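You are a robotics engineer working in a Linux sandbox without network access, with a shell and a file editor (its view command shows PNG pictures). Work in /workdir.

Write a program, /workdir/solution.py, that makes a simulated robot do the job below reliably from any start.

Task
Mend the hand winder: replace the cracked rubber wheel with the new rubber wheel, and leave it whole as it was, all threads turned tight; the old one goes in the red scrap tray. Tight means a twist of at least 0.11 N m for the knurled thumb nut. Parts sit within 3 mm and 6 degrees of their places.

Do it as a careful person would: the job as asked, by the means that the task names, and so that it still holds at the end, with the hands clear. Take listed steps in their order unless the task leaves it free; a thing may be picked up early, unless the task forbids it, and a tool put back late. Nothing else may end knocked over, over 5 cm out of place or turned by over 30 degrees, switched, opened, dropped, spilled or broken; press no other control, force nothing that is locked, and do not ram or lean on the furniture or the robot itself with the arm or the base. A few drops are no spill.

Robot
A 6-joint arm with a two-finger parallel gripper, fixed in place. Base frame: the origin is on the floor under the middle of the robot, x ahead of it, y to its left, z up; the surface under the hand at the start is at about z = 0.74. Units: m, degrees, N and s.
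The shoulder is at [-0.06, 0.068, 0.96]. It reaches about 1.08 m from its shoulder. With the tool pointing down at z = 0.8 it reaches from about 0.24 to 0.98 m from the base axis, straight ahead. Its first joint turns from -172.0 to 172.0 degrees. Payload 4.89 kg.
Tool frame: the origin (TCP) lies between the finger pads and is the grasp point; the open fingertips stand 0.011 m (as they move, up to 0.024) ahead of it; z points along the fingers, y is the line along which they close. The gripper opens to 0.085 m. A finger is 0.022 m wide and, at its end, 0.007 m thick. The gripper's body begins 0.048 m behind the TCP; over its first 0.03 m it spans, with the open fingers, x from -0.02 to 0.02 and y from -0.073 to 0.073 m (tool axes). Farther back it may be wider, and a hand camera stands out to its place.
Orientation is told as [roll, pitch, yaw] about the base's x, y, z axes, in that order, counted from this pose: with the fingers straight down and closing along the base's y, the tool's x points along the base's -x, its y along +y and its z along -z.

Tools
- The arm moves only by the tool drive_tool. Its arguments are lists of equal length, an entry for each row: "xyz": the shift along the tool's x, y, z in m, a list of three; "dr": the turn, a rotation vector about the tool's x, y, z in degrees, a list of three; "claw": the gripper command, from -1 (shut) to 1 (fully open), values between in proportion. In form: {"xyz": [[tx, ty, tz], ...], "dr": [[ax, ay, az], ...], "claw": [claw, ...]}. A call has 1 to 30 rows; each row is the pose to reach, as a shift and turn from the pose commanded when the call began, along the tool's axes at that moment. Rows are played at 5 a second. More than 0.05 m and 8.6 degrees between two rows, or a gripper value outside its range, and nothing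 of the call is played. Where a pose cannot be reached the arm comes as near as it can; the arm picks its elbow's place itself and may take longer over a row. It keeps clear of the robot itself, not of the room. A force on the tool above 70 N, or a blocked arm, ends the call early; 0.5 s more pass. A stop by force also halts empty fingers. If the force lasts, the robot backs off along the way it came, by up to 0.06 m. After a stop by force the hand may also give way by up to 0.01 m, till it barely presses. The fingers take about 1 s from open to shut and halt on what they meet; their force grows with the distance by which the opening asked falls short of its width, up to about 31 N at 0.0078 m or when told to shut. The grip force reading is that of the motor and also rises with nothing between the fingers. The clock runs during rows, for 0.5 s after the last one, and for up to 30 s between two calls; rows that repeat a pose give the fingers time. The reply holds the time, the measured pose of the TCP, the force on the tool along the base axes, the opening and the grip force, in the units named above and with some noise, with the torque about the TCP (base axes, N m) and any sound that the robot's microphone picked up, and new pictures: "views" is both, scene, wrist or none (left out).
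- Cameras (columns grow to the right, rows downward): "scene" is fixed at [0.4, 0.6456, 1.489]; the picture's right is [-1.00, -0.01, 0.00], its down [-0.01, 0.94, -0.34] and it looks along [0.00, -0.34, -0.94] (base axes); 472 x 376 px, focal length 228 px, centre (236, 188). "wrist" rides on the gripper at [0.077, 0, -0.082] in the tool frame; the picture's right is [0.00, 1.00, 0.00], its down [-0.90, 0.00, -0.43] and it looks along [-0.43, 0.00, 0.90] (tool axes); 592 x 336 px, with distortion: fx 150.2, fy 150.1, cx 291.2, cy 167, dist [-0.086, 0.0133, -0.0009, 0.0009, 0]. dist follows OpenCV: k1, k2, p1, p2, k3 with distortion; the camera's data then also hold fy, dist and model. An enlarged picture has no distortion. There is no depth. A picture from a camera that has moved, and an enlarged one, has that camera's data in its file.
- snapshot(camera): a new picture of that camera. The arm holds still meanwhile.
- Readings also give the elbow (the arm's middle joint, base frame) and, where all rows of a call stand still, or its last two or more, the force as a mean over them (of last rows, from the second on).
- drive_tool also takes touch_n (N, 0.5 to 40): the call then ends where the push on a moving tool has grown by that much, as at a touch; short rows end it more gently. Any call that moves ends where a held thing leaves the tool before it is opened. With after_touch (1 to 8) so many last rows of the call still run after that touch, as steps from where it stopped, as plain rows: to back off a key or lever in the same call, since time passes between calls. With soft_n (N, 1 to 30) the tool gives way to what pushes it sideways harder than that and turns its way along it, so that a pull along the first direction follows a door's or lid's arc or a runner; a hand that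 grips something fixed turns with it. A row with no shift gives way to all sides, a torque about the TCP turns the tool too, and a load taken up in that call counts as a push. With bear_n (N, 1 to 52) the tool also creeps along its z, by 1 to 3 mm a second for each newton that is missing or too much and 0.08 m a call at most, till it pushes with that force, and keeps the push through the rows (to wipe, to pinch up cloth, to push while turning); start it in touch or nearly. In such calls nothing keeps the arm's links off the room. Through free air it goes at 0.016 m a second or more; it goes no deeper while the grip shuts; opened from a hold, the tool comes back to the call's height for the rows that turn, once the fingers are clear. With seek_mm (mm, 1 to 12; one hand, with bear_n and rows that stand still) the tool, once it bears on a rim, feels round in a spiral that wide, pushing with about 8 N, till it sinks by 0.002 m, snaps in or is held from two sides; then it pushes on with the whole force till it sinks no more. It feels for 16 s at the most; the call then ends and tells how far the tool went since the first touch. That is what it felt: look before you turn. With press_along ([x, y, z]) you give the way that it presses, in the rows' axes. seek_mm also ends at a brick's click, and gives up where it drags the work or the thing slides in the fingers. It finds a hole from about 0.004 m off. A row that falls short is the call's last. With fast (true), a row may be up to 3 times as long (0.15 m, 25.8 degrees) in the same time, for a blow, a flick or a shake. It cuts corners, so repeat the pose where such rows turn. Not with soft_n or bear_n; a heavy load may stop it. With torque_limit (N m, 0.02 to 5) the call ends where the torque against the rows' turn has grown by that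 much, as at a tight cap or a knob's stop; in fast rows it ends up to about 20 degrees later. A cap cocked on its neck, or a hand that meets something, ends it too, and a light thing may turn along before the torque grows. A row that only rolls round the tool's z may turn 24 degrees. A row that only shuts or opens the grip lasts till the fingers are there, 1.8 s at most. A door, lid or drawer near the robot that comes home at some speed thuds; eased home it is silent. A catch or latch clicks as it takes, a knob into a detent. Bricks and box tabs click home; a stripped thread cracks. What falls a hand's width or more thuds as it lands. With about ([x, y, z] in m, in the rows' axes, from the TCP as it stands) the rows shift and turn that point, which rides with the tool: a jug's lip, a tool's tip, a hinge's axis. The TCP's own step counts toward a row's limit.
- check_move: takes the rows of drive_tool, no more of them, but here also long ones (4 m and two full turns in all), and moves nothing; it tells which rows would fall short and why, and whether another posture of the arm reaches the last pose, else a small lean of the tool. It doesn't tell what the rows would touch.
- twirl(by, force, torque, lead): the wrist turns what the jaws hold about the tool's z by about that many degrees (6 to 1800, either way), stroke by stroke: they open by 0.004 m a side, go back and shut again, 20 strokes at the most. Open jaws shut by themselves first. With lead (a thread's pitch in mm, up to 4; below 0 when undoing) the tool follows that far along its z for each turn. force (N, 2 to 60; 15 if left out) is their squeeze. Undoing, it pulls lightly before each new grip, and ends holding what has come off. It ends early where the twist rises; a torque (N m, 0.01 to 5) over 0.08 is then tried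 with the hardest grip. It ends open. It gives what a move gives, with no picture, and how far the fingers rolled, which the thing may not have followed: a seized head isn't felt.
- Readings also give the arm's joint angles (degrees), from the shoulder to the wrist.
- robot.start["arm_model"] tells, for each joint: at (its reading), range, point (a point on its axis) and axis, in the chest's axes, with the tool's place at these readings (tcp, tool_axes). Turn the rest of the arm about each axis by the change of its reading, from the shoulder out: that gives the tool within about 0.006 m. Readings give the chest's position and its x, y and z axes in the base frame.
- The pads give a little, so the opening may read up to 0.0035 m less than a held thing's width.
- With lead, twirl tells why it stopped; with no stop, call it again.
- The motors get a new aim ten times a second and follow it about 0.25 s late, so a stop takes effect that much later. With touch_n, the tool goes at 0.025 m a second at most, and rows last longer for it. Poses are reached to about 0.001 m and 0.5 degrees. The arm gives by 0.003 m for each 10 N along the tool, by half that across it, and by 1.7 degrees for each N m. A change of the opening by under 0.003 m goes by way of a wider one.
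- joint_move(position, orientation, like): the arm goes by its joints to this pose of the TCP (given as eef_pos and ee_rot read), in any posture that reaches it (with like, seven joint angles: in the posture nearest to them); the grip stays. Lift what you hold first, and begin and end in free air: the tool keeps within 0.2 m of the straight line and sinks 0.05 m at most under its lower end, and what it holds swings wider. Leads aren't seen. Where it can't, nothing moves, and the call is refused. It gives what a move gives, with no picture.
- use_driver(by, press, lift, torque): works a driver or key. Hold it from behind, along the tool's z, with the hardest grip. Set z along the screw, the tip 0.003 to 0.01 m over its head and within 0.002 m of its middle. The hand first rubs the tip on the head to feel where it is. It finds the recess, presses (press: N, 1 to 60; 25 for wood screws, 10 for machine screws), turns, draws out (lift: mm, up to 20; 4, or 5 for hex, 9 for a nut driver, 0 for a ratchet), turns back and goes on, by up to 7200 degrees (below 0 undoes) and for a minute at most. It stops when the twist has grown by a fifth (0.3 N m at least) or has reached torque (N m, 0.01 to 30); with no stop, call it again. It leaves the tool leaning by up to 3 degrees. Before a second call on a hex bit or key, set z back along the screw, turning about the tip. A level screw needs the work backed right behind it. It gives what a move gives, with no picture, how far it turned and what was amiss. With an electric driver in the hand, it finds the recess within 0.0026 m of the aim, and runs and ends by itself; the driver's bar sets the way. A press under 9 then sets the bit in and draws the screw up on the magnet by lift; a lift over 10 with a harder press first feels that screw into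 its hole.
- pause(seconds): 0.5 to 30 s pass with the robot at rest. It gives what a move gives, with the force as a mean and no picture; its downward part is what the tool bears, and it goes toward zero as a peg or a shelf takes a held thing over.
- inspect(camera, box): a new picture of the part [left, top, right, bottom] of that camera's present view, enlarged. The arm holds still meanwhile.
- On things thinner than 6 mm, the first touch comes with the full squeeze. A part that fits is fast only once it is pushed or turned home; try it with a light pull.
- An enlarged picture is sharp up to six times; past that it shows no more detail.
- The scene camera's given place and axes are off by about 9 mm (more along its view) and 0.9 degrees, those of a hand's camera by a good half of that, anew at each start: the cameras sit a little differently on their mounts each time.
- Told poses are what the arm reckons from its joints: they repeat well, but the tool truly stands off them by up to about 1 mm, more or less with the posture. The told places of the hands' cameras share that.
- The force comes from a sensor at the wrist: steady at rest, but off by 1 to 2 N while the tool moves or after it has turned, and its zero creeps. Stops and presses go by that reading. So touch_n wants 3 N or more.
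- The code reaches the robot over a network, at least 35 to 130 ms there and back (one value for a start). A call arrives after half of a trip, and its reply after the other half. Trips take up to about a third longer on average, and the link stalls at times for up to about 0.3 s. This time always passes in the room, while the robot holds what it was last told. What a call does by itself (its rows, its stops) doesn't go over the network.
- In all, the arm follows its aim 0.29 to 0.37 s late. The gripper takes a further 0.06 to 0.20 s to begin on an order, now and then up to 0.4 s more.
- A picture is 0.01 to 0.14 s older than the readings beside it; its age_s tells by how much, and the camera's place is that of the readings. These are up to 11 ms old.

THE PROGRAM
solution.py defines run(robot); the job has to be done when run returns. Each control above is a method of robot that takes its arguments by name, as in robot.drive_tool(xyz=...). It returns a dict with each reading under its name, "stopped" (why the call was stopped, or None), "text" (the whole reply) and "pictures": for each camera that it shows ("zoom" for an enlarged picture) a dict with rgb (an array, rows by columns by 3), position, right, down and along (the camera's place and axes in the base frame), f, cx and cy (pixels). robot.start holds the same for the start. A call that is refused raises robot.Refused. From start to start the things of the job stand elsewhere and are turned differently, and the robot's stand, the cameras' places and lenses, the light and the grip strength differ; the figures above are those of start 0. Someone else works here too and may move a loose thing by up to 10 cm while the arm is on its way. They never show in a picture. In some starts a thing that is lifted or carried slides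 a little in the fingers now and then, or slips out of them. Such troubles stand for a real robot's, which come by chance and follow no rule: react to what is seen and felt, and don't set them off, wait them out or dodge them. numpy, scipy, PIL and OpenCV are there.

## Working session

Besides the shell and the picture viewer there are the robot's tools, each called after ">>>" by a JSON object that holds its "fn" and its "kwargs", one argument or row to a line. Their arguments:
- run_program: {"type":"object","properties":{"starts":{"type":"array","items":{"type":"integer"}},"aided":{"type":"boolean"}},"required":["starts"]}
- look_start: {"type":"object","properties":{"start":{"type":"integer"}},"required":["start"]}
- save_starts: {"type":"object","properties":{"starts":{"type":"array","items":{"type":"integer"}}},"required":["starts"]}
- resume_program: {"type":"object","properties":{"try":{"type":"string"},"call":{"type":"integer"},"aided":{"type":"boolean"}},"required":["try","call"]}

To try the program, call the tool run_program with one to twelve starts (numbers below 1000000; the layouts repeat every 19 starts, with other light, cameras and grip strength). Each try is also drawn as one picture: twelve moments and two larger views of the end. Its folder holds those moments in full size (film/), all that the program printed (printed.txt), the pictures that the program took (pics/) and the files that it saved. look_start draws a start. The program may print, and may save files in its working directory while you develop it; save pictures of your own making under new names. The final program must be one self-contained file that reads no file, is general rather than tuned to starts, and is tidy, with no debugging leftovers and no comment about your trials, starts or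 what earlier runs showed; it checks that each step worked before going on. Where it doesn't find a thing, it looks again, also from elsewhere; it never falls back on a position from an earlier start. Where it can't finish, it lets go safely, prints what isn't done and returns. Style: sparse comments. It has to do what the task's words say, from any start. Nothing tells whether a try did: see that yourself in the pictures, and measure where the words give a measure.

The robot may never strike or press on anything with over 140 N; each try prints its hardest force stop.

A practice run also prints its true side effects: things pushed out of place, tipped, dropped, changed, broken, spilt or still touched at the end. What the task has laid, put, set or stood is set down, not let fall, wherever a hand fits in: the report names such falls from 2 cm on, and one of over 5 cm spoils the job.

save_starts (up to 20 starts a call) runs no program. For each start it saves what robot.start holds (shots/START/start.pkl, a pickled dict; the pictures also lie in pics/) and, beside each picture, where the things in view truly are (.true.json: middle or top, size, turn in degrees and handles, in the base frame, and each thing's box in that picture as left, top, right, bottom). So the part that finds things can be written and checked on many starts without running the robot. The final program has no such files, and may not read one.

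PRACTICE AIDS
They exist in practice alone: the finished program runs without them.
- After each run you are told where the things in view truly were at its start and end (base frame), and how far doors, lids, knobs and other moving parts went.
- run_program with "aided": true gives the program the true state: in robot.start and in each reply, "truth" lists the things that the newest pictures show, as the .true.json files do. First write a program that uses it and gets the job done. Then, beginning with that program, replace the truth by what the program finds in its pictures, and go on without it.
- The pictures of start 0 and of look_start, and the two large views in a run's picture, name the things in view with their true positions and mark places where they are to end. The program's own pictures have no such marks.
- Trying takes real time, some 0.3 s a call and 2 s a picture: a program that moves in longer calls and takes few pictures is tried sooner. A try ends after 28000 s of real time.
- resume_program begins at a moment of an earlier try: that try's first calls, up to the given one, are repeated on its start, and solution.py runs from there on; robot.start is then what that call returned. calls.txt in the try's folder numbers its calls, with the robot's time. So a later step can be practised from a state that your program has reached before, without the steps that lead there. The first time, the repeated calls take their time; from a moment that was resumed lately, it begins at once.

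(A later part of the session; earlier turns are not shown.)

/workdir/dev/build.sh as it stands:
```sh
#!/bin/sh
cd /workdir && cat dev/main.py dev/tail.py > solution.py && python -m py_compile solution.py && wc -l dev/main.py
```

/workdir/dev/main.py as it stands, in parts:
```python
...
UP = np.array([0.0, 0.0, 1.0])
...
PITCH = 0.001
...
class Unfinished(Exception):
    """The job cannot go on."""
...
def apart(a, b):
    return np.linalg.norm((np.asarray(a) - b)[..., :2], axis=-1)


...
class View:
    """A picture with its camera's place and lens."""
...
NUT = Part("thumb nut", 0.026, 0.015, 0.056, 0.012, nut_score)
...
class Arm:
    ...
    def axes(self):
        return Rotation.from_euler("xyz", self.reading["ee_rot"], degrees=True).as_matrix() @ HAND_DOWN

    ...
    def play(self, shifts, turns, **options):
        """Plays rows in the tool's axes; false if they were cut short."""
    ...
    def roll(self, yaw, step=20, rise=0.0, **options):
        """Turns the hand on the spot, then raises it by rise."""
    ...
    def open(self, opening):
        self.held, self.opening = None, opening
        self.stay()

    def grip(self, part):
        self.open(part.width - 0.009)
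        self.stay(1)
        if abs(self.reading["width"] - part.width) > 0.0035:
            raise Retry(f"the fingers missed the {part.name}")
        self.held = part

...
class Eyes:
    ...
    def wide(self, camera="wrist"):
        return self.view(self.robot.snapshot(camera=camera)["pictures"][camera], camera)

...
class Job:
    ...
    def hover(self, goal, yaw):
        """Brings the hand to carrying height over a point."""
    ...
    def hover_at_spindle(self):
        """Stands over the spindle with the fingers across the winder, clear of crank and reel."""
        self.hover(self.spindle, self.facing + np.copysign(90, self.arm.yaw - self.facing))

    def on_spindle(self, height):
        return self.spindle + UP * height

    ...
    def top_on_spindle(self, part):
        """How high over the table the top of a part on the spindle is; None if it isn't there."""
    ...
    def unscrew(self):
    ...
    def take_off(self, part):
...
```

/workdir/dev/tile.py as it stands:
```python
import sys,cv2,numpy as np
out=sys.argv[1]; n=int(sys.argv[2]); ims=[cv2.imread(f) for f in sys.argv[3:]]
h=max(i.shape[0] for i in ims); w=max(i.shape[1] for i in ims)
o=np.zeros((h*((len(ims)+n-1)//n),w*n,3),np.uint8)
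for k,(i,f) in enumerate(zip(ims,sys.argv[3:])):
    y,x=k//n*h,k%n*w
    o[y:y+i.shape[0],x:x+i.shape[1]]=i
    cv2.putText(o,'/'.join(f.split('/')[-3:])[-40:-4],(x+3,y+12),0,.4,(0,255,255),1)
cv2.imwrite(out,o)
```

```bash
cd /workdir && cat > dev/lg.sh <<'E'
#!/bin/sh
# lg.sh run from-pattern to-pattern
sed -n "/$2/,/$3/p" /workdir/runs/$1/log.txt | sed -E 's/stopped in row/STOP/; s/the force on the tool changed.*aske?d?/touch/; s/, /,/g; s/0\.([0-9])/.\1/g; s/ +/ /g' | grep -v "^> \(grasp_for\|top_on\|look_at\|fly\)" | cut -c1-${4:-150}
E
chmod +x dev/lg.sh; dev/lg.sh 011_start8 "> park(bobbin" "> attempt(thumb" | head -150
```

```text
> park(bobbin)
> take_off(bobbin)
 #154 t278 n2 [.2863,.5706,.8523] [.0,.1,177.0] F [-.2,-.2,-.6] Tz -.02 w .0352 
> hover([.2862,.6664,.7399],18.1)
= turning_point([.2863,.5706,.8523],177,[.2862,.6664,.8519],18.1) -> [.2862,.6664,.8519]
 #155 t279 n5 [.2862,.6663,.852] [.0,.1,177.0] F [.7,-1.1,-.4] Tz .01 w .0352 
 #156 t280 n3 [.2863,.6662,.8521] [.0,.1,-179.9] F [.5,-1.2,-.3] Tz .0 w .0352 
= detect(view157,bobbin,[.2862,.6664,.7807],.022,.00025) -> (.8791,[.2857,.6663,.7807])
= top_on_spindle(bobbin) -> .04183
 #158 t284 n13 [.2864,.6663,.7958] [.0,.1,-179.9] F [.1,.9,.2] Tz .01 w .0352 {'touch_n': 6} 
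 #159 t286 n2 [.2864,.6664,.7958] [.0,.1,-179.9] F [.2,.8,2.9] Tz .0 w .0248 
 #160 t287 n1 [.2864,.6664,.7958] [.0,.1,-179.9] F [.3,1.0,3.0] Tz .0 w .0248 
 #161 t289 n7 [.2864,.6664,.8251] [.0,.1,-179.9] F [-.4,1.1,-.3] Tz -.01 w .0248 
 truth brass bobbin [.284,.666,.804] tilt 0 yaw .0
 #162 t290 n4 [.2864,.6663,.8517] [.0,.1,-179.9] F [.1,.2,-.7] Tz -.01 w .0248 
 truth brass bobbin [.284,.667,.831] tilt 0 yaw .0
= grasp_for(bobbin,[.2262,.5664,.7516]) -> (18.1,.039)
> hover([.2262,.5664,.7516],18.1)
= turning_point([.2864,.6663,.8517],18.1,[.2262,.5664,.8519],18.1) -> [.2262,.5664,.8519]
 #163 t292 n6 [.2268,.5667,.8519] [.0,.1,-179.9] F [.3,1.0,-.6] Tz .01 w .0248 
 truth brass bobbin [.224,.567,.831] tilt 0 yaw .0
> lay(bobbin,[.2262,.5664,.7516],.039)
 #164 t297 n17 [.2262,.5667,.7727] [.0,.1,-179.9] F [-.6,-.8,.6] Tz .0 w .0248 {'touch_n': 4} 
 truth brass bobbin [.224,.567,.752] tilt 0 yaw .0
 #165 t299 n13 [.2255,.5674,.7668] [.0,.1,-179.9] F [.1,-.1,.1] Tz -.01 w .0248 {'touch_n': 3} STOP 8: touch 
 truth brass bobbin [.223,.567,.746] tilt 0 yaw .0
 #166 t300 n2 [.2255,.5674,.7669] [.0,.1,-179.9] F [.2,-.1,.0] Tz .0 w .0396 
 #167 t303 n9 [.2263,.5658,.852] [-.1,-.4,-179.9] F [.5,.4,-.6] Tz -.02 w .0396 
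= detect(view168,bobbin,[.2262,.5664,.7516],.045,.0004) -> (.9071,[.2247,.5667,.7516])
= look_at(bobbin) -> True
> attempt(cracked wheel)
> scrap(cracked wheel)
> is_scrapped(cracked wheel)
= is_scrapped(cracked wheel) -> False
> take_off(cracked wheel)
 #169 t304 n2 [.2263,.5659,.8519] [-.1,-.4,-179.9] F [.0,.7,-.6] Tz -.02 w .0396 
> hover([.2862,.6664,.7399],18.1)
= turning_point([.2263,.5659,.8519],18.1,[.2862,.6664,.8519],18.1) -> [.2862,.6664,.8519]
 #170 t306 n6 [.2867,.6663,.8519] [.0,.1,-179.9] F [.4,.0,-.8] Tz -.01 w .0396 
= detect(view171,cracked wheel,[.2862,.6664,.7689],.022,.00025) -> (.657,[.2861,.6666,.7689])
= top_on_spindle(cracked wheel) -> .0293
 #172 t310 n15 [.2864,.6664,.7829] [.0,.1,-179.9] F [-.7,.1,.6] Tz .0 w .0396 {'touch_n': 6} 
 #173 t311 n2 [.2865,.6664,.783] [.0,.1,-179.9] F [-.8,.1,1.0] Tz .0 w .0299 
 truth cracked rubber wheel [.284,.667,.763] tilt 1 yaw .0
 #174 t312 n1 [.2865,.6664,.783] [.0,.1,-179.9] F [-1.2,.1,.9] Tz .0 w .0299 
 #175 t315 n10 [.2863,.6661,.8254] [.0,.1,-179.9] F [.1,.0,.1] Tz -.01 w .0299 
 truth cracked rubber wheel [.284,.666,.806] tilt 1 yaw .0
 #176 t316 n4 [.2862,.6664,.8517] [-.1,-.2,-179.9] F [-.7,.0,-.3] Tz .0 w .0299 
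 truth cracked rubber wheel [.284,.667,.832] tilt 1 yaw .0
= grasp_for(cracked wheel,[.4203,.5326,.7559]) -> (12.9,.044)
> hover([.4203,.5326,.7559],12.9)
= turning_point([.2862,.6664,.8517],18.1,[.4203,.5326,.8519],12.9) -> [.2862,.6664,.8517]
 #177 t318 n5 [.2862,.6663,.8512] [.3,-.2,121.1] F [.5,-1.0,.3] Tz -.02 w .0299 
 truth cracked rubber wheel [.285,.668,.831] tilt 1 yaw -59.0
 #178 t320 n9 [.4198,.5324,.8511] [.0,-.1,121.1] F [.8,-1.1,.4] Tz -.01 w .0299 
 truth cracked rubber wheel [.419,.534,.831] tilt 1 yaw -59.0
 truth cracked rubber wheel [.419,.535,.831] tilt 1 yaw -59.0
= fit_tray(view179,SCRAP,[.4596,.4718,.7399]) -> (.7718,[.4146,.5318,.7399],4)
= fit_tray(view179,SPARES,[.4596,.4718,.7399]) -> (.8959,[.1116,.5348,.7399],0)
> lay(cracked wheel,[.4203,.5326,.7559],.044)
 #180 t325 n16 [.4201,.5325,.7778] [.0,-.1,121.1] F [-.7,.6,-.1] Tz .0 w .0299 {'touch_n': 4} 
 truth cracked rubber wheel [.419,.535,.758] tilt 1 yaw -59.0
 #181 t327 n14 [.4199,.5325,.7702] [.0,-.1,121.1] F [.5,-1.1,.1] Tz .0 w .0299 {'touch_n': 3} STOP 10: touch 
 truth cracked rubber wheel [.419,.535,.75] tilt 1 yaw -59.0
 #182 t329 n2 [.4199,.5325,.7702] [.0,-.1,121.1] F [.7,-.4,-.5] Tz .0 w .0437 
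 truth cracked rubber wheel [.419,.535,.75] tilt 0 yaw -59.0
 #183 t331 n8 [.4205,.5329,.8518] [.0,-.1,121.1] F [.9,.0,-1.0] Tz -.02 w .0437 
= detect(view184,cracked wheel,[.4203,.5326,.7559],.045,.0004) -> (.8234,[.4206,.5346,.7559])
= look_at(cracked wheel) -> True
> is_scrapped(cracked wheel)
= is_scrapped(cracked wheel) -> True
> attempt(new wheel)
> mount(new wheel)
> thread_on(new wheel)
> pick_up(new wheel)
= grasp_for(new wheel,[.1056,.6778,.7519]) -> (121.2,.044)
 #185 t332 n2 [.4205,.5329,.8517] [.0,-.1,121.1] F [.7,-.2,-.7] Tz -.01 w .0437 
> hover([.1056,.6778,.7519],121.2)
= turning_point([.4205,.5329,.8517],121.1,[.1056,.6778,.8519],121.2) -> [.1056,.6778,.8519]
 #186 t336 n15 [.1058,.6786,.8513] [.0,.0,121.1] F [1.0,-.6,-.3] Tz .0 w .0437 
= detect(view187,new wheel,[.1056,.6778,.7519],.045,.0004) -> (.9752,[.1049,.6776,.7519])
= look_at(new wheel) -> True
 #188 t340 n19 [.1049,.6779,.7655] [.0,-.1,121.1] F [-.8,-.2,.0] Tz .0 w .0437 {'touch_n': 5} 
 #189 t342 n2 [.1049,.6779,.7656] [.3,.3,121.1] F [-.9,-.2,.1] Tz .0 w .0299 
 truth new rubber wheel [.104,.679,.746] tilt 0 yaw 141.0
 #190 t343 n1 [.1049,.678,.7656] [.3,.3,121.1] F [-.9,.0,.2] Tz .0 w .0299 
 #191 t345 n9 [.105,.6778,.8516] [.3,.3,121.1] F [-.8,.4,.0] Tz .0 w .0299 
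 truth new rubber wheel [.104,.678,.832] tilt 0 yaw 141.0
> hover([.2862,.6664,.7399],18.1)
= turning_point([.105,.6778,.8516],121.1,[.2862,.6664,.8519],18.1) -> [.2862,.6664,.8519]
 #192 t348 n9 [.2864,.6662,.8517] [-.2,.2,121.1] F [-.6,-.5,-1.0] Tz .0 w .0299 
 truth new rubber wheel [.286,.667,.832] tilt 1 yaw 141.0
 #193 t350 n5 [.2864,.6662,.8523] [-.2,.1,18.0] F [-2.0,1.5,-.9] Tz .02 w .0299 
 truth new rubber wheel [.286,.667,.833] tilt 1 yaw -16.0
= detect(view194,new wheel,[.2864,.6662,.8388],.026) -> (.9625,[.2877,.6657,.8388])
 #195 t352 n10 [.2847,.6674,.8195] [-.2,.1,18.0] F [.5,-.3,.1] Tz .01 w .0299 {'touch_n': 4} 
 truth new rubber wheel [.284,.668,.8] tilt 1 yaw -161.0
 #196 t357 n3 [.2853,.6664,.7825] [.2,-.3,179.9] F [.0,-.7,1.8] Tz .02 w .0299 {'bear_n': 8,'seek_mm': 4} STOP 3: it sank and bears again,or is held f
 truth new rubber wheel [.284,.667,.763] tilt 1 yaw -161.0
 #197 t359 n2 [.2853,.6664,.7825] [.2,-.3,179.9] F [.0,-.9,.4] Tz .02 w .0389 
 truth new rubber wheel [.284,.667,.763] tilt 0 yaw -161.0
> hover([.2862,.6664,.7399],18.1)
 #198 t361 n7 [.285,.6667,.8523] [.0,-.3,179.9] F [.2,-1.1,.3] Tz -.01 w .0389 
 #199 t362 n2 [.2862,.6663,.8521] [.1,.3,179.9] F [.1,-.9,.3] Tz .0 w .0389 
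= detect(view200,new wheel,[.2862,.6664,.7689],.022,.00025) -> (.7858,[.286,.6661,.7689])
= top_on_spindle(new wheel) -> .02952
> attempt(bobbin)
> mount(bobbin)
> thread_on(bobbin)
> pick_up(bobbin)
= grasp_for(bobbin,[.2247,.5667,.7516]) -> (179.9,.039)
 #201 t363 n2 [.2861,.6663,.8522] [.1,.2,179.9] F [.0,-.4,.3] Tz .01 w .0389 
> hover([.2247,.5667,.7516],179.9)
= turning_point([.2861,.6663,.8522],179.9,[.2247,.5667,.8519],179.9) -> [.2247,.5667,.8519]
 #202 t365 n6 [.2249,.5669,.8512] [-.1,-.2,179.9] F [.0,.7,.0] Tz .01 w .0389 
= detect(view203,bobbin,[.2247,.5667,.7516],.045,.0004) -> (.9052,[.2249,.5672,.7516])
= look_at(bobbin) -> True
 #204 t370 n19 [.2251,.5672,.765] [-.1,-.2,179.9] F [-.1,-1.3,.4] Tz .0 w .0389 {'touch_n': 5} 
 #205 t372 n2 [.225,.5672,.7651] [.0,.3,179.9] F [-.4,-.9,.3] Tz .0 w .0248 
 #206 t373 n1 [.225,.5672,.7651] [.0,.3,179.9] F [-.1,-1.1,.1] Tz .0 w .0248 
 #207 t375 n9 [.2248,.5668,.8517] [.0,.3,179.9] F [.5,-2.0,.1] Tz -.01 w .0248 
 truth brass bobbin [.223,.567,.832] tilt 0 yaw .0
> hover([.2862,.6664,.7399],18.1)
= turning_point([.2248,.5668,.8517],179.9,[.2862,.6664,.8519],18.1) -> [.2862,.6664,.8519]
 #208 t377 n6 [.2863,.6664,.852] [.0,.3,179.9] F [.3,-1.5,.5] Tz -.01 w .0248 
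 truth brass bobbin [.284,.667,.833] tilt 0 yaw .0
 truth brass bobbin [.284,.667,.832] tilt 0 yaw .0
= detect(view209,bobbin,[.2863,.6664,.8385],.026) -> (.8699,[.2858,.666,.8385])
 #210 t380 n10 [.2861,.6667,.8194] [-.1,-.2,179.9] F [.3,.6,.0] Tz -.01 w .0248 {'touch_n': 4} 
 truth brass bobbin [.284,.667,.8] tilt 0 yaw .0
 #211 t388 n3 [.2871,.6663,.7939] [-.5,-.5,-18.0] F [-.1,.8,.5] Tz .01 w .0248 {'bear_n': 8,'seek_mm': 4} STOP 3: it sank and bears again,or is held f
 truth new rubber wheel [.285,.667,.763] tilt 0 yaw -161.0
 truth brass bobbin [.285,.667,.775] tilt 0 yaw .0
 #212 t389 n2 [.287,.6664,.7939] [-.5,-.5,-18.0] F [.5,.6,.2] Tz .01 w .0336 
> hover([.2862,.6664,.7399],18.1)
 #213 t391 n6 [.2869,.6659,.8519] [.1,-.1,-18.0] F [.3,.5,.4] Tz -.01 w .0336 
= detect(view214,bobbin,[.2862,.6664,.7807],.022,.00025) -> (.8731,[.2859,.6661,.7807])
= top_on_spindle(bobbin) -> .04145
> attempt(thumb nut)
```

```bash
cd /workdir && sed -i 's|s/0\\.(\[0-9\])/.\\1/g|s/([^0-9])0\\.([0-9])/\\1.\\2/g|' dev/lg.sh && cat > dev/ed.py <<'E'
def edit(*pairs, path='/workdir/dev/main.py'):
    s=open(path).read()
    for a,b in zip(pairs[::2],pairs[1::2]):
        if isinstance(a,tuple):
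            i=s.index(a[0]); j=s.index(a[1],i+1) if a[1] else len(s); assert s.count(a[0])==1,a
            s=s[:i]+b+s[j:]
        else:
            assert s.count(a)==1,(s.count(a),a)
            s=s.replace(a,b)
    open(path,'w').write(s)
E
python - <<'E'
import sys; sys.path.insert(0,'dev')
from ed import edit
edit(('    def roll(self','    def open(self'),'''    def roll(self, yaw, goal=None, step=20, **options):
        """Turns the hand on the spot, then shifts it to a goal close by."""
        swing = self.yaw - yaw
        legs = int(abs(swing) // 178) + 1
        angles = np.linspace(0, swing / legs, int(abs(swing) / legs / step) + 2)[1:]
        for _ in range(legs):
            shift = 0 * UP if goal is None else (goal - self.aim[0]) @ self.aim[1]
            if not self.play([0 * UP] * len(angles) + [shift] * 2,
                             np.outer([*angles, angles[-1], angles[-1]], UP), **options):
                return False
        return True

''',
('        self.first_pose = ','    def wide(self'),'''        self.mount = (self.first["wrist"]["position"] - arm.position) @ View(self.first["wrist"]).axes
        self.slant = arm.axes.T @ View(self.first["wrist"]).axes

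    def view(self, picture, camera):
        if camera != "wrist":
            return View(picture)
        # Placing the camera by the hand's own reading keeps sight and motion in one frame.
        position = self.arm.position + View(picture).axes @ self.mount
        return View(dict(picture, position=position), self.arm.axes, self.error)

    def expected(self, camera):
        """The camera as it stands now, without taking a picture."""
        picture = dict(self.first[camera])
        if camera == "wrist":
            picture.update(zip(("right", "down", "along"), (self.arm.axes @ self.slant).T))
        return self.view(picture, camera)

''',
('    def unscrew(self','    def take_off('),'''    def unscrew(self, top):
        """Undoes the nut by half turns until it follows a light pull."""
        arm = self.arm
        for _ in range(24):
            arm.grip(NUT)
            before = arm.position[2]
            arm.roll(self.facing + 87, self.on_spindle(top + NUT.hold + 0.0055), torque_limit=0.8)
            if arm.position[2] > before + 0.0028:
                return
            arm.open(NUT.width + 0.009)
            top = min(top + PITCH / 2, NUT.seat + 0.007)
            arm.roll(self.facing - 87, self.on_spindle(top + NUT.hold))
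        raise Unfinished("the thumb nut does not come off")

''',
'self.unscrew()','self.unscrew(top)',
'''        if part is not NUT:
            self.hover_at_spindle()
        elif apart(arm.position, self.spindle) > 0.002 or abs(arm.yaw - self.facing + 90) > 5:
            self.hover(self.spindle, self.facing - 90)
        top = self.top_on_spindle(part) or part.seat
''','''        if part is NUT:
            self.hover(self.spindle, self.facing - 87)
        else:
            self.hover_at_spindle()
        top = self.top_on_spindle(part)
        if top is None or top < part.seat + 0.0015:
            top = part.seat
''',
'arm.roll(self.facing - 87, rise=-PITCH / 2, torque_limit=0.35)','arm.roll(self.facing - 87, goal - UP * PITCH / 2, torque_limit=0.35)')
E
dev/build.sh
```

```text
910 dev/main.py
```

>>> {"fn": "run_program", "kwargs": {
  "starts": [38,40,41,43,44,45,47,48,49,50,51,53],
  "aided": true
}}

```text
start 38: the program ran to its end; ended at 699 s after 445 calls; force stops 0; side effects: none; picture: runs/012_start38/film.png
truly, at the start (base frame, m): new rubber wheel middle [0.386, 0.558, 0.746], turned -47.0 degrees; brass bobbin middle [0.534, 0.617, 0.775], turned 0.0 degrees; knurled thumb nut middle [0.534, 0.617, 0.788], turned 0.0 degrees; cracked rubber wheel middle [0.534, 0.617, 0.763], turned 0.0 degrees; red scrap tray top [0.503, 0.5, 0.744], turned -82.0 degrees; blue spares tray middle [0.369, 0.482, 0.748], turned 0.0 degrees; red scrap tray middle [0.503, 0.5, 0.752], turned 98.0 degrees; green pattern dial middle [0.213, 0.535, 0.896], turned to -60.0 degrees (shut -60.0, open 60.0)
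truly, at the end (base frame, m): new rubber wheel middle [0.534, 0.617, 0.763], turned -113.0 degrees; brass bobbin middle [0.534, 0.617, 0.775], turned -1.0 degrees; knurled thumb nut middle [0.534, 0.617, 0.788], turned -88.0 degrees; cracked rubber wheel middle [0.506, 0.503, 0.75], turned 0.0 degrees; red scrap tray top [0.503, 0.5, 0.744], turned -82.0 degrees; winder reel middle [0.6, 0.631, 0.779], turned -180.0 degrees; winder leaflet middle [0.526, 0.797, 0.873], turned -8.0 degrees; winder crank middle [0.466, 0.617, 0.764], turned to 0.0 degrees (shut 0.0, open 360.0); red scrap tray middle [0.503, 0.5, 0.752], turned 98.0 degrees; green pattern dial middle [0.213, 0.535, 0.896], turned to -60.0 degrees (shut -60.0, open 60.0); blue spares tray middle [0.369, 0.482, 0.748], turned 0.0 degrees
truly, parts that move: green pattern dial turns from -60 (shut) to 60 (open) degrees: -60 at the start, -60 to -60 on the way, -60 at the end; winder crank turns from 0 (shut) to 360 (open) degrees: 0 at the start, 0 to 0 on the way, 0 at the end; cream lifter lever turns from 0 (shut) to 55 (open) degrees: 0 at the start, 0 to 0 on the way, 0 at the end
The winder is mended.

start 40: the program ran to its end; ended at 520 s after 296 calls; force stops 0; side effects: none; picture: runs/012_start40/film.png
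truly, at the start (base frame, m): new rubber wheel middle [0.487, 0.534, 0.746], turned -27.0 degrees; brass bobbin middle [0.534, 0.617, 0.775], turned 0.0 degrees; knurled thumb nut middle [0.534, 0.617, 0.788], turned 0.0 degrees; cracked rubber wheel middle [0.534, 0.617, 0.763], turned 0.0 degrees; red scrap tray top [0.664, 0.482, 0.744], turned 180.0 degrees
truly, at the end (base frame, m): new rubber wheel middle [0.534, 0.617, 0.763], turned 37.0 degrees; brass bobbin middle [0.535, 0.617, 0.775], turned 0.0 degrees; knurled thumb nut middle [0.534, 0.617, 0.788], turned 91.0 degrees; cracked rubber wheel middle [0.668, 0.483, 0.75], turned -59.0 degrees; red scrap tray top [0.664, 0.482, 0.744], turned 180.0 degrees; winder reel middle [0.6, 0.631, 0.779], turned 180.0 degrees; winder leaflet middle [0.515, 0.805, 0.873], turned -3.0 degrees; winder crank middle [0.466, 0.617, 0.764], turned to 0.0 degrees (shut 0.0, open 360.0); green pattern dial middle [0.213, 0.535, 0.896], turned to -60.0 degrees (shut -60.0, open 60.0); red scrap tray middle [0.664, 0.482, 0.752], turned 0.0 degrees; blue spares tray middle [0.369, 0.482, 0.748], turned 0.0 degrees
truly, parts that move: green pattern dial turns from -60 (shut) to 60 (open) degrees: -60 at the start, -60 to -60 on the way, -60 at the end; winder crank turns from 0 (shut) to 360 (open) degrees: 0 at the start, 0 to 0 on the way, 0 at the end; cream lifter lever turns from 0 (shut) to 55 (open) degrees: 0 at the start, 0 to 0 on the way, 0 at the end
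The winder is mended.

start 41: the program ran to its end; ended at 50 s after 45 calls; force stops 0; side effects: none; picture: runs/012_start41/film.png
truly, at the start (base frame, m): new rubber wheel middle [0.38, 0.353, 0.746], turned -57.0 degrees; knurled thumb nut middle [0.584, 0.667, 0.788], turned 0.0 degrees; red scrap tray top [0.714, 0.532, 0.744], turned 180.0 degrees; green pattern dial middle [0.263, 0.585, 0.896], turned to -60.0 degrees (shut -60.0, open 60.0); cream lifter lever middle [0.138, 0.626, 0.893], turned to 0.0 degrees (shut 0.0, open 55.0); spare machine foot holder middle [0.068, 0.653, 0.854], slid to 0.0 (shut 0.0, open 0.009); red trip lever middle [0.044, 0.683, 0.872], slid to 0.0 (shut 0.0, open 0.036); blue spares tray middle [0.419, 0.532, 0.748], turned 0.0 degrees
truly, at the end (base frame, m): new rubber wheel middle [0.38, 0.353, 0.746], turned -57.0 degrees; knurled thumb nut middle [0.584, 0.667, 0.788], turned 0.0 degrees; red scrap tray top [0.714, 0.532, 0.744], turned 180.0 degrees; winder reel middle [0.65, 0.681, 0.779], turned 180.0 degrees; winder leaflet middle [0.61, 0.855, 0.873], turned 6.0 degrees; winder crank middle [0.516, 0.667, 0.764], turned to 0.0 degrees (shut 0.0, open 360.0); green pattern dial middle [0.263, 0.585, 0.896], turned to -60.0 degrees (shut -60.0, open 60.0); red scrap tray middle [0.714, 0.532, 0.752], turned 0.0 degrees; blue spares tray middle [0.419, 0.532, 0.748], turned 0.0 degrees
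truly, parts that move: green pattern dial turns from -60 (shut) to 60 (open) degrees: -60 at the start, -60 to -60 on the way, -60 at the end; cream lifter lever turns from 0 (shut) to 55 (open) degrees: 0 at the start, 0 to 0 on the way, 0 at the end; spare machine foot holder slides from 0 (shut) to 9 (open) mm: 0 at the start, 0 to 0 on the way, 0 at the end; red trip lever slides from 0 (shut) to 36 (open) mm: 0 at the start, 0 to 0 on the way, 0 at the end; winder crank turns from 0 (shut) to 360 (open) degrees: 0 at the start, 0 to 0 on the way, 0 at the end
Trying again: the hand was stopped on its way.
Stopped: the hand was stopped on its way. Not done: take off the thumb nut, take off the bobbin, put the cracked wheel in the scrap tray, fit the new wheel, refit the bobbin, turn the thumb nut tight.

start 43: the program ran to its end; ended at 583 s after 339 calls; force stops 0; side effects: none; picture: runs/012_start43/film.png
truly, at the start (base frame, m): new rubber wheel middle [0.292, 0.522, 0.75], turned 115.0 degrees; brass bobbin middle [0.484, 0.617, 0.775], turned 0.0 degrees; knurled thumb nut middle [0.484, 0.617, 0.788], turned 0.0 degrees; cracked rubber wheel middle [0.484, 0.617, 0.763], turned 0.0 degrees; red scrap tray top [0.465, 0.48, 0.744], turned -126.0 degrees; green pattern dial middle [0.163, 0.535, 0.896], turned to -60.0 degrees (shut -60.0, open 60.0); blue spares tray middle [0.267, 0.509, 0.748], turned 8.0 degrees; winder crank middle [0.416, 0.617, 0.764], turned to 0.0 degrees (shut 0.0, open 360.0); winder leaflet middle [0.441, 0.788, 0.873], turned -7.0 degrees
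truly, at the end (base frame, m): new rubber wheel middle [0.484, 0.617, 0.763], turned 108.0 degrees; brass bobbin middle [0.484, 0.617, 0.775], turned -1.0 degrees; knurled thumb nut middle [0.484, 0.617, 0.788], turned 100.0 degrees; cracked rubber wheel middle [0.467, 0.484, 0.75], turned -6.0 degrees; red scrap tray top [0.465, 0.48, 0.744], turned -126.0 degrees; winder reel middle [0.55, 0.631, 0.779], turned -180.0 degrees; winder leaflet middle [0.441, 0.788, 0.873], turned -7.0 degrees; winder crank middle [0.416, 0.617, 0.764], turned to 0.0 degrees (shut 0.0, open 360.0); red scrap tray middle [0.465, 0.48, 0.752], turned 54.0 degrees; green pattern dial middle [0.163, 0.535, 0.896], turned to -60.0 degrees (shut -60.0, open 60.0); blue spares tray middle [0.268, 0.51, 0.748], turned 8.0 degrees
truly, parts that move: green pattern dial turns from -60 (shut) to 60 (open) degrees: -60 at the start, -60 to -60 on the way, -60 at the end; winder crank turns from 0 (shut) to 360 (open) degrees: 0 at the start, 0 to 0 on the way, 0 at the end; cream lifter lever turns from 0 (shut) to 55 (open) degrees: 0 at the start, 0 to 0 on the way, 0 at the end
The winder is mended.

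start 44: the program ran to its end; ended at 532 s after 313 calls; force stops 0; side effects: none; picture: runs/012_start44/film.png
truly, at the start (base frame, m): new rubber wheel middle [0.28, 0.614, 0.748], turned -86.0 degrees; knurled thumb nut middle [0.434, 0.617, 0.788], turned 0.0 degrees; cracked rubber wheel middle [0.434, 0.617, 0.763], turned 0.0 degrees; red scrap tray top [0.445, 0.491, 0.744], turned -122.0 degrees; red scrap tray middle [0.445, 0.491, 0.752], turned 58.0 degrees; winder reel middle [0.5, 0.631, 0.779], turned 180.0 degrees; blue spares tray middle [0.269, 0.482, 0.748], turned 0.0 degrees; winder crank middle [0.366, 0.617, 0.764], turned to 0.0 degrees (shut 0.0, open 360.0)
truly, at the end (base frame, m): new rubber wheel middle [0.434, 0.617, 0.763], turned -76.0 degrees; brass bobbin middle [0.434, 0.617, 0.775], turned 3.0 degrees; knurled thumb nut middle [0.434, 0.617, 0.788], turned 96.0 degrees; cracked rubber wheel middle [0.445, 0.493, 0.75], turned 0.0 degrees; red scrap tray top [0.445, 0.491, 0.744], turned -122.0 degrees; winder reel middle [0.5, 0.631, 0.779], turned 180.0 degrees; winder leaflet middle [0.383, 0.793, 0.873], turned -4.0 degrees; winder crank middle [0.366, 0.617, 0.764], turned to -0.0 degrees (shut 0.0, open 360.0); red scrap tray middle [0.445, 0.491, 0.752], turned 58.0 degrees; blue spares tray middle [0.269, 0.482, 0.748], turned 0.0 degrees
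truly, parts that move: winder crank turns from 0 (shut) to 360 (open) degrees: 0 at the start, 0 to 0 on the way, -0 at the end; green pattern dial turns from -60 (shut) to 60 (open) degrees: -60 at the start, -60 to -60 on the way, -60 at the end; cream lifter lever turns from 0 (shut) to 55 (open) degrees: 0 at the start, 0 to 0 on the way, 0 at the end
The winder is mended.

start 45: the program ran to its end; ended at 562 s after 334 calls; force stops 0; side effects: none; picture: runs/012_start45/film.png
truly, at the start (base frame, m): new rubber wheel middle [0.531, 0.499, 0.746], turned 31.0 degrees; brass bobbin middle [0.534, 0.667, 0.775], turned 0.0 degrees; knurled thumb nut middle [0.534, 0.667, 0.788], turned 0.0 degrees; cracked rubber wheel middle [0.534, 0.667, 0.763], turned 0.0 degrees; red scrap tray top [0.664, 0.532, 0.744], turned 180.0 degrees
truly, at the end (base frame, m): new rubber wheel middle [0.534, 0.667, 0.763], turned 91.0 degrees; brass bobbin middle [0.534, 0.667, 0.775], turned 0.0 degrees; knurled thumb nut middle [0.534, 0.667, 0.788], turned 90.0 degrees; cracked rubber wheel middle [0.667, 0.533, 0.75], turned -59.0 degrees; red scrap tray top [0.664, 0.532, 0.744], turned -180.0 degrees; winder reel middle [0.6, 0.681, 0.779], turned -180.0 degrees; winder leaflet middle [0.562, 0.847, 0.873], turned 3.0 degrees; winder crank middle [0.466, 0.667, 0.764], turned to 0.0 degrees (shut 0.0, open 360.0); green pattern dial middle [0.213, 0.585, 0.896], turned to -60.0 degrees (shut -60.0, open 60.0); red scrap tray middle [0.664, 0.532, 0.752], turned 0.0 degrees; blue spares tray middle [0.369, 0.532, 0.748], turned 0.0 degrees
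truly, parts that move: green pattern dial turns from -60 (shut) to 60 (open) degrees: -60 at the start, -60 to -60 on the way, -60 at the end; winder crank turns from 0 (shut) to 360 (open) degrees: 0 at the start, 0 to 0 on the way, 0 at the end; cream lifter lever turns from 0 (shut) to 55 (open) degrees: 0 at the start, 0 to 0 on the way, 0 at the end
The winder is mended.

start 47: the program ran to its end; ended at 537 s after 326 calls; force stops 0; side effects: none; picture: runs/012_start47/film.png
truly, at the start (base frame, m): new rubber wheel middle [0.496, 0.521, 0.746], turned 162.0 degrees; brass bobbin middle [0.484, 0.717, 0.775], turned 0.0 degrees; knurled thumb nut middle [0.484, 0.717, 0.788], turned 0.0 degrees; cracked rubber wheel middle [0.484, 0.717, 0.763], turned 0.0 degrees; red scrap tray top [0.614, 0.582, 0.744], turned 180.0 degrees
truly, at the end (base frame, m): new rubber wheel middle [0.484, 0.717, 0.763], turned -139.0 degrees; brass bobbin middle [0.484, 0.717, 0.775], turned -4.0 degrees; knurled thumb nut middle [0.484, 0.717, 0.789], turned 101.0 degrees; cracked rubber wheel middle [0.617, 0.584, 0.75], turned -59.0 degrees; red scrap tray top [0.614, 0.582, 0.744], turned -180.0 degrees; winder leaflet middle [0.426, 0.883, 0.873], turned -5.0 degrees; winder reel middle [0.55, 0.731, 0.779], turned -180.0 degrees; winder crank middle [0.416, 0.717, 0.764], turned to 0.0 degrees (shut 0.0, open 360.0); green pattern dial middle [0.163, 0.635, 0.896], turned to -60.0 degrees (shut -60.0, open 60.0); red scrap tray middle [0.614, 0.582, 0.752], turned 0.0 degrees; blue spares tray middle [0.319, 0.582, 0.748], turned 0.0 degrees
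truly, parts that move: green pattern dial turns from -60 (shut) to 60 (open) degrees: -60 at the start, -60 to -60 on the way, -60 at the end; winder crank turns from 0 (shut) to 360 (open) degrees: 0 at the start, 0 to 0 on the way, 0 at the end; cream lifter lever turns from 0 (shut) to 55 (open) degrees: 0 at the start, 0 to 0 on the way, 0 at the end
The winder is mended.

start 48: the program ran to its end; ended at 552 s after 299 calls; force stops 0; side effects: none; picture: runs/012_start48/film.png
truly, at the start (base frame, m): red scrap tray top [0.564, 0.482, 0.744], turned 180.0 degrees; red trip lever middle [-0.106, 0.633, 0.872], slid to 0.0 (shut 0.0, open 0.036); green pattern dial middle [0.113, 0.535, 0.896], turned to -60.0 degrees (shut -60.0, open 60.0); blue spares tray middle [0.269, 0.482, 0.748], turned 0.0 degrees
truly, at the end (base frame, m): new rubber wheel middle [0.434, 0.617, 0.763], turned 166.0 degrees; brass bobbin middle [0.434, 0.617, 0.775], turned 0.0 degrees; knurled thumb nut middle [0.434, 0.617, 0.788], turned -84.0 degrees; cracked rubber wheel middle [0.568, 0.484, 0.75], turned -60.0 degrees; red scrap tray top [0.564, 0.482, 0.744], turned 180.0 degrees; winder reel middle [0.5, 0.631, 0.779], turned 180.0 degrees; winder leaflet middle [0.444, 0.805, 0.873], turned -6.0 degrees; winder crank middle [0.366, 0.617, 0.764], turned to 0.0 degrees (shut 0.0, open 360.0); green pattern dial middle [0.113, 0.535, 0.896], turned to -60.0 degrees (shut -60.0, open 60.0); red scrap tray middle [0.564, 0.482, 0.752], turned 0.0 degrees; blue spares tray middle [0.269, 0.482, 0.748], turned 0.0 degrees
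truly, parts that move: red trip lever slides from 0 (shut) to 36 (open) mm: 0 at the start, 0 to 0 on the way, 0 at the end; green pattern dial turns from -60 (shut) to 60 (open) degrees: -60 at the start, -60 to -60 on the way, -60 at the end; winder crank turns from 0 (shut) to 360 (open) degrees: 0 at the start, 0 to 0 on the way, 0 at the end; cream lifter lever turns from 0 (shut) to 55 (open) degrees: 0 at the start, 0 to 0 on the way, 0 at the end
The winder is mended.

start 49: the program ran to its end; ended at 622 s after 352 calls; force stops 0; side effects: none; picture: runs/012_start49/film.png
truly, at the start (base frame, m): new rubber wheel middle [0.435, 0.43, 0.746], turned -95.0 degrees; brass bobbin middle [0.484, 0.617, 0.775], turned 0.0 degrees; knurled thumb nut middle [0.484, 0.617, 0.788], turned 0.0 degrees; cracked rubber wheel middle [0.484, 0.617, 0.763], turned 0.0 degrees; red scrap tray top [0.614, 0.482, 0.744], turned 180.0 degrees; red scrap tray middle [0.614, 0.482, 0.752], turned 0.0 degrees
truly, at the end (base frame, m): new rubber wheel middle [0.484, 0.617, 0.763], turned -35.0 degrees; brass bobbin middle [0.484, 0.617, 0.775], turned 0.0 degrees; knurled thumb nut middle [0.484, 0.617, 0.788], turned 97.0 degrees; cracked rubber wheel middle [0.617, 0.484, 0.75], turned -60.0 degrees; red scrap tray top [0.614, 0.482, 0.744], turned 180.0 degrees; winder leaflet middle [0.482, 0.779, 0.873], turned 0.0 degrees; winder reel middle [0.55, 0.631, 0.779], turned -180.0 degrees; winder crank middle [0.416, 0.617, 0.764], turned to 0.0 degrees (shut 0.0, open 360.0); green pattern dial middle [0.163, 0.535, 0.896], turned to -60.0 degrees (shut -60.0, open 60.0); red scrap tray middle [0.614, 0.482, 0.752], turned 0.0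 degrees; blue spares tray middle [0.319, 0.482, 0.748], turned 0.0 degrees
truly, parts that move: green pattern dial turns from -60 (shut) to 60 (open) degrees: -60 at the start, -60 to -60 on the way, -60 at the end; winder crank turns from 0 (shut) to 360 (open) degrees: 0 at the start, 0 to 0 on the way, 0 at the end; cream lifter lever turns from 0 (shut) to 55 (open) degrees: 0 at the start, 0 to 0 on the way, 0 at the end
The winder is mended.

start 50: the program ran to its end; ended at 338 s after 191 calls; force stops 0; side effects: none; picture: runs/012_start50/film.png
truly, at the start (base frame, m): new rubber wheel middle [0.629, 0.114, 0.746], turned 91.0 degrees; knurled thumb nut middle [0.767, -0.184, 0.788], turned -90.0 degrees; red scrap tray top [0.654, -0.198, 0.744], turned -170.0 degrees
truly, at the end (base frame, m): new rubber wheel middle [0.629, 0.114, 0.746], turned 91.0 degrees; cracked rubber wheel middle [0.658, -0.199, 0.75], turned -90.0 degrees; red scrap tray top [0.654, -0.198, 0.744], turned -170.0 degrees; green pattern dial middle [0.685, 0.137, 0.896], turned to -60.0 degrees (shut -60.0, open 60.0); cream lifter lever middle [0.726, 0.262, 0.893], turned to 0.0 degrees (shut 0.0, open 55.0); spare machine foot holder middle [0.753, 0.332, 0.854], slid to 0.0 (shut 0.0, open 0.009); red trip lever middle [0.783, 0.357, 0.872], slid to 0.0 (shut 0.0, open 0.036); blue spares tray middle [0.632, -0.019, 0.748], turned -90.0 degrees; winder crank middle [0.767, -0.116, 0.764], turned to 0.0 degrees (shut 0.0, open 360.0)
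truly, parts that move: green pattern dial turns from -60 (shut) to 60 (open) degrees: -60 at the start, -60 to -60 on the way, -60 at the end; winder crank turns from 0 (shut) to 360 (open) degrees: 0 at the start, 0 to 0 on the way, 0 at the end; cream lifter lever turns from 0 (shut) to 55 (open) degrees: 0 at the start, 0 to 0 on the way, 0 at the end; spare machine foot holder slides from 0 (shut) to 9 (open) mm: 0 at the start, 0 to 0 on the way, 0 at the end; red trip lever slides from 0 (shut) to 36 (open) mm: 0 at the start, 0 to 0 on the way, 0 at the end
Trying again: the fingers met something over the new wheel.
Trying again: the fingers met something over the new wheel.
Trying again: the fingers met something over the new wheel.
Trying again: the fingers met something over the new wheel.
Trying again: the fingers met something over the new wheel.
Trying again: the fingers met something over the new wheel.
Trying again: the fingers met something over the new wheel.
Trying again: the fingers met something over the new wheel.
Stopped: it failed too often. Not done: fit the new wheel, refit the bobbin, turn the thumb nut tight.

start 51: the program ran to its end; ended at 32 s after 61 calls; force stops 0; side effects: none; picture: runs/012_start51/film.png
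truly, at the start (base frame, m): new rubber wheel middle [0.404, 0.392, 0.746], turned -110.0 degrees; knurled thumb nut middle [0.584, 0.667, 0.788], turned 0.0 degrees; red scrap tray top [0.714, 0.532, 0.744], turned 180.0 degrees; green pattern dial middle [0.263, 0.585, 0.896], turned to -60.0 degrees (shut -60.0, open 60.0); cream lifter lever middle [0.138, 0.626, 0.893], turned to 0.0 degrees (shut 0.0, open 55.0); blue spares tray middle [0.419, 0.532, 0.748], turned 0.0 degrees; winder crank middle [0.516, 0.667, 0.764], turned to 0.0 degrees (shut 0.0, open 360.0)
truly, at the end (base frame, m): new rubber wheel middle [0.404, 0.392, 0.746], turned -110.0 degrees; brass bobbin middle [0.584, 0.667, 0.775], turned 0.0 degrees; knurled thumb nut middle [0.584, 0.667, 0.788], turned 0.0 degrees; cracked rubber wheel middle [0.584, 0.667, 0.763], turned 0.0 degrees; red scrap tray top [0.714, 0.532, 0.744], turned 180.0 degrees; winder reel middle [0.65, 0.681, 0.779], turned 180.0 degrees; winder leaflet middle [0.538, 0.859, 0.873], turned -1.0 degrees; winder crank middle [0.516, 0.667, 0.764], turned to 0.0 degrees (shut 0.0, open 360.0); green pattern dial middle [0.263, 0.585, 0.896], turned to -60.0 degrees (shut -60.0, open 60.0); red scrap tray middle [0.714, 0.532, 0.752], turned 0.0 degrees; blue spares tray middle [0.419, 0.532, 0.748], turned 0.0 degrees
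truly, parts that move: green pattern dial turns from -60 (shut) to 60 (open) degrees: -60 at the start, -60 to -60 on the way, -60 at the end; cream lifter lever turns from 0 (shut) to 55 (open) degrees: 0 at the start, 0 to 0 on the way, 0 at the end; winder crank turns from 0 (shut) to 360 (open) degrees: 0 at the start, 0 to 0 on the way, 0 at the end
Trying again: the hand was stopped on its way.
Trying again: the hand was stopped on its way.
Trying again: the hand was stopped on its way.
Trying again: the hand was stopped on its way.
Trying again: the hand was stopped on its way.
Trying again: the hand was stopped on its way.
Trying again: the hand was stopped on its way.
Trying again: the hand was stopped on its way.
Stopped: it failed too often. Not done: find the winder, find the new wheel, take off the thumb nut, take off the bobbin, put the cracked wheel in the scrap tray, fit the new wheel, refit the bobbin, turn the thumb nut tight.

start 53: the program ran to its end; ended at 33 s after 57 calls; force stops 0; side effects: none; picture: runs/012_start53/film.png
truly, at the start (base frame, m): new rubber wheel middle [0.533, 0.639, 0.746], turned 126.0 degrees; brass bobbin middle [0.534, 0.717, 0.775], turned 0.0 degrees; knurled thumb nut middle [0.534, 0.717, 0.788], turned 0.0 degrees; cracked rubber wheel middle [0.534, 0.717, 0.763], turned 0.0 degrees; red scrap tray top [0.664, 0.582, 0.744], turned 180.0 degrees
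truly, at the end (base frame, m): new rubber wheel middle [0.533, 0.639, 0.746], turned 126.0 degrees; brass bobbin middle [0.534, 0.717, 0.775], turned 0.0 degrees; knurled thumb nut middle [0.534, 0.717, 0.788], turned 0.0 degrees; cracked rubber wheel middle [0.534, 0.717, 0.763], turned 0.0 degrees; red scrap tray top [0.664, 0.582, 0.744], turned 180.0 degrees; winder reel middle [0.6, 0.731, 0.779], turned -180.0 degrees; winder leaflet middle [0.488, 0.885, 0.873], turned -2.0 degrees; winder crank middle [0.466, 0.717, 0.764], turned to 0.0 degrees (shut 0.0, open 360.0); green pattern dial middle [0.213, 0.635, 0.896], turned to -60.0 degrees (shut -60.0, open 60.0); red scrap tray middle [0.664, 0.582, 0.752], turned 0.0 degrees; blue spares tray middle [0.369, 0.582, 0.748], turned 0.0 degrees
truly, parts that move: winder crank turns from 0 (shut) to 360 (open) degrees: 0 at the start, 0 to 0 on the way, 0 at the end; green pattern dial turns from -60 (shut) to 60 (open) degrees: -60 at the start, -60 to -60 on the way, -60 at the end; cream lifter lever turns from 0 (shut) to 55 (open) degrees: 0 at the start, 0 to 0 on the way, 0 at the end
Trying again: the hand was stopped on its way.
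Trying again: the hand was stopped on its way.
Trying again: the hand was stopped on its way.
Trying again: the hand was stopped on its way.
Trying again: the hand was stopped on its way.
Trying again: the hand was stopped on its way.
Trying again: the hand was stopped on its way.
Trying again: the hand was stopped on its way.
Stopped: it failed too often. Not done: find the winder, find the new wheel, take off the thumb nut, take off the bobbin, put the cracked wheel in the scrap tray, fit the new wheel, refit the bobbin, turn the thumb nut tight.
```

```bash
cd /workdir; for s in 41 51 53; do grep -m2 -B2 "out of reach\|stopped in" runs/012_start$s/log.txt | cut -c1-170; echo; done; dev/lg.sh 012_start50 "> pick_up" "> recover" | head -16; python dev/tile.py v/a.png 3 $(ls runs/012_start50/film/*.png | tail -3) runs/012_start50/map.png  $(ls runs/012_start50/pics/*.png | tail -1); ls runs/012_start50/film
```

```text
= calibrate(((view9, [0.5795, 0.6593, 0.796]), (view15, [0.5849, 0.6621, 0.796]), (view18, [0.5821, 0.6665, 0.7934]), (view20, [0.5842, 0.6653, 0.7933]), (view23, [0.5842
   #24 t25 n2 [0.5845, 0.667, 0.8285] [0.1, -0.3, 0.8] F [0.2, 0.0, -0.5] Tz 0.0 w 0.0 {'touch_n': 4}   
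   #25 t28 n13 [0.5846, 0.6672, 0.82] [0.1, -0.2, 0.8] F [-0.5, 0.2, 0.9] Tz 0.02 w 0.0 {'touch_n': 4} stopped in row 12: the force on the tool changed by as much as was 
--
> hover([0.5842, 0.6671, 0.74], 3.726)
> fly([0.5842, 0.6671, 0.852], 3.726)
   #43 t48 n13 [0.5816, 0.6643, 1.0808] [0.1, -0.5, 6.4] F [-0.7, -0.3, 1.1] Tz 0.01 w 0.0363   ['out of reach'] 

> fly([0.5881, 0.6691, 0.796], 90.15)
   #10 t7 n5 [0.5215, 0.6179, 1.0805] [-0.1, -0.4, 72.7] F [-0.4, -0.1, 3.3] Tz 0.17 w 0.0851    
   #11 t8 n5 [0.5808, 0.6641, 1.0801] [-0.4, -0.1, 88.5] F [-0.3, 0.3, 3.9] Tz 0.19 w 0.0851   ['out of reach'] 
--
= find_winder() -> (view16, [0.5845, 0.6689, 0.796], [0.5185, 0.6696, 0.768])
> fly([0.5845, 0.6689, 0.796], 89.43)
   #18 t12 n2 [0.582, 0.6646, 1.0793] [-0.5, -0.1, 88.9] F [-0.5, 0.3, 4.3] Tz 0.19 w 0.036   ['out of reach'] 

> fly([0.5325, 0.7068, 0.796], 91.01)
   #13 t12 n5 [0.4707, 0.6412, 1.0793] [0.2, 0.0, 74.7] F [-1.8, -2.2, 0.9] Tz -0.02 w 0.0853    
   #14 t14 n5 [0.5285, 0.7033, 1.0804] [-0.2, -0.4, 90.3] F [-2.1, -3.0, 1.5] Tz 0.0 w 0.0853   ['out of reach'] 
--
= find_winder() -> (view18, [0.5395, 0.7148, 0.796], [0.4768, 0.7147, 0.768])
> fly([0.5395, 0.7148, 0.796], 90.04)
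   #20 t17 n2 [0.5292, 0.7029, 1.0793] [-0.2, -0.3, 90.3] F [-1.8, -3.4, 1.3] Tz -0.06 w 0.0369   ['out of reach'] 

> pick_up(new wheel)
= grasp_for(new wheel,[.6281,.1147,.7513]) -> (67.41,.044)
 #148 t283 n2 [.6572,-.1988,.8513] [.0,-.1,90.5] F [.4,-.1,-.7] Tz -.01 w .0448 
> hover([.6281,.1147,.7513],67.41)
= turning_point([.6572,-.1988,.8513],90.5,[.6281,.1147,.8513],67.41) -> [.6176,.0829,.8513]
 #149 t287 n13 [.6174,.0835,.8497] [-.1,.5,90.5] F [.2,-.7,-.4] Tz .01 w .0448 
 truth red trip lever [.783,.357,.872] tilt None yaw None
 #150 t288 n4 [.6175,.0833,.8497] [-.2,.5,67.4] F [.1,-.3,-.2] Tz .0 w .0448 
 #151 t290 n3 [.6274,.114,.8502] [-.5,-.5,66.9] F [-4.6,-3.2,.3] Tz -.24 w .0448 
= detect(view152,new wheel,[.6281,.1147,.7513],.045,.0004) -> (.9757,[.6283,.1138,.7513])
= look_at(new wheel) -> True
 #153 t292 n19 [.6275,.1151,.8383] [-.8,.0,67.2] F [-5.4,.1,.4] Tz -.1 w .0445 {'touch_n': 5} STOP 5: touch 
! pick_up(new wheel) Retry('the fingers met something over the new wheel')
! thread_on(new wheel) Retry('the fingers met something over the new wheel')
! mount(new wheel) Retry('the fingers met something over the new wheel')
> recover(new wheel)
00_0s.png
01_18s.png
02_44s.png
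03_65s.png
04_84s.png
05_108s.png
06_130s.png
07_163s.png
08_192s.png
09_229s.png
10_290s.png
11_338s.png
```

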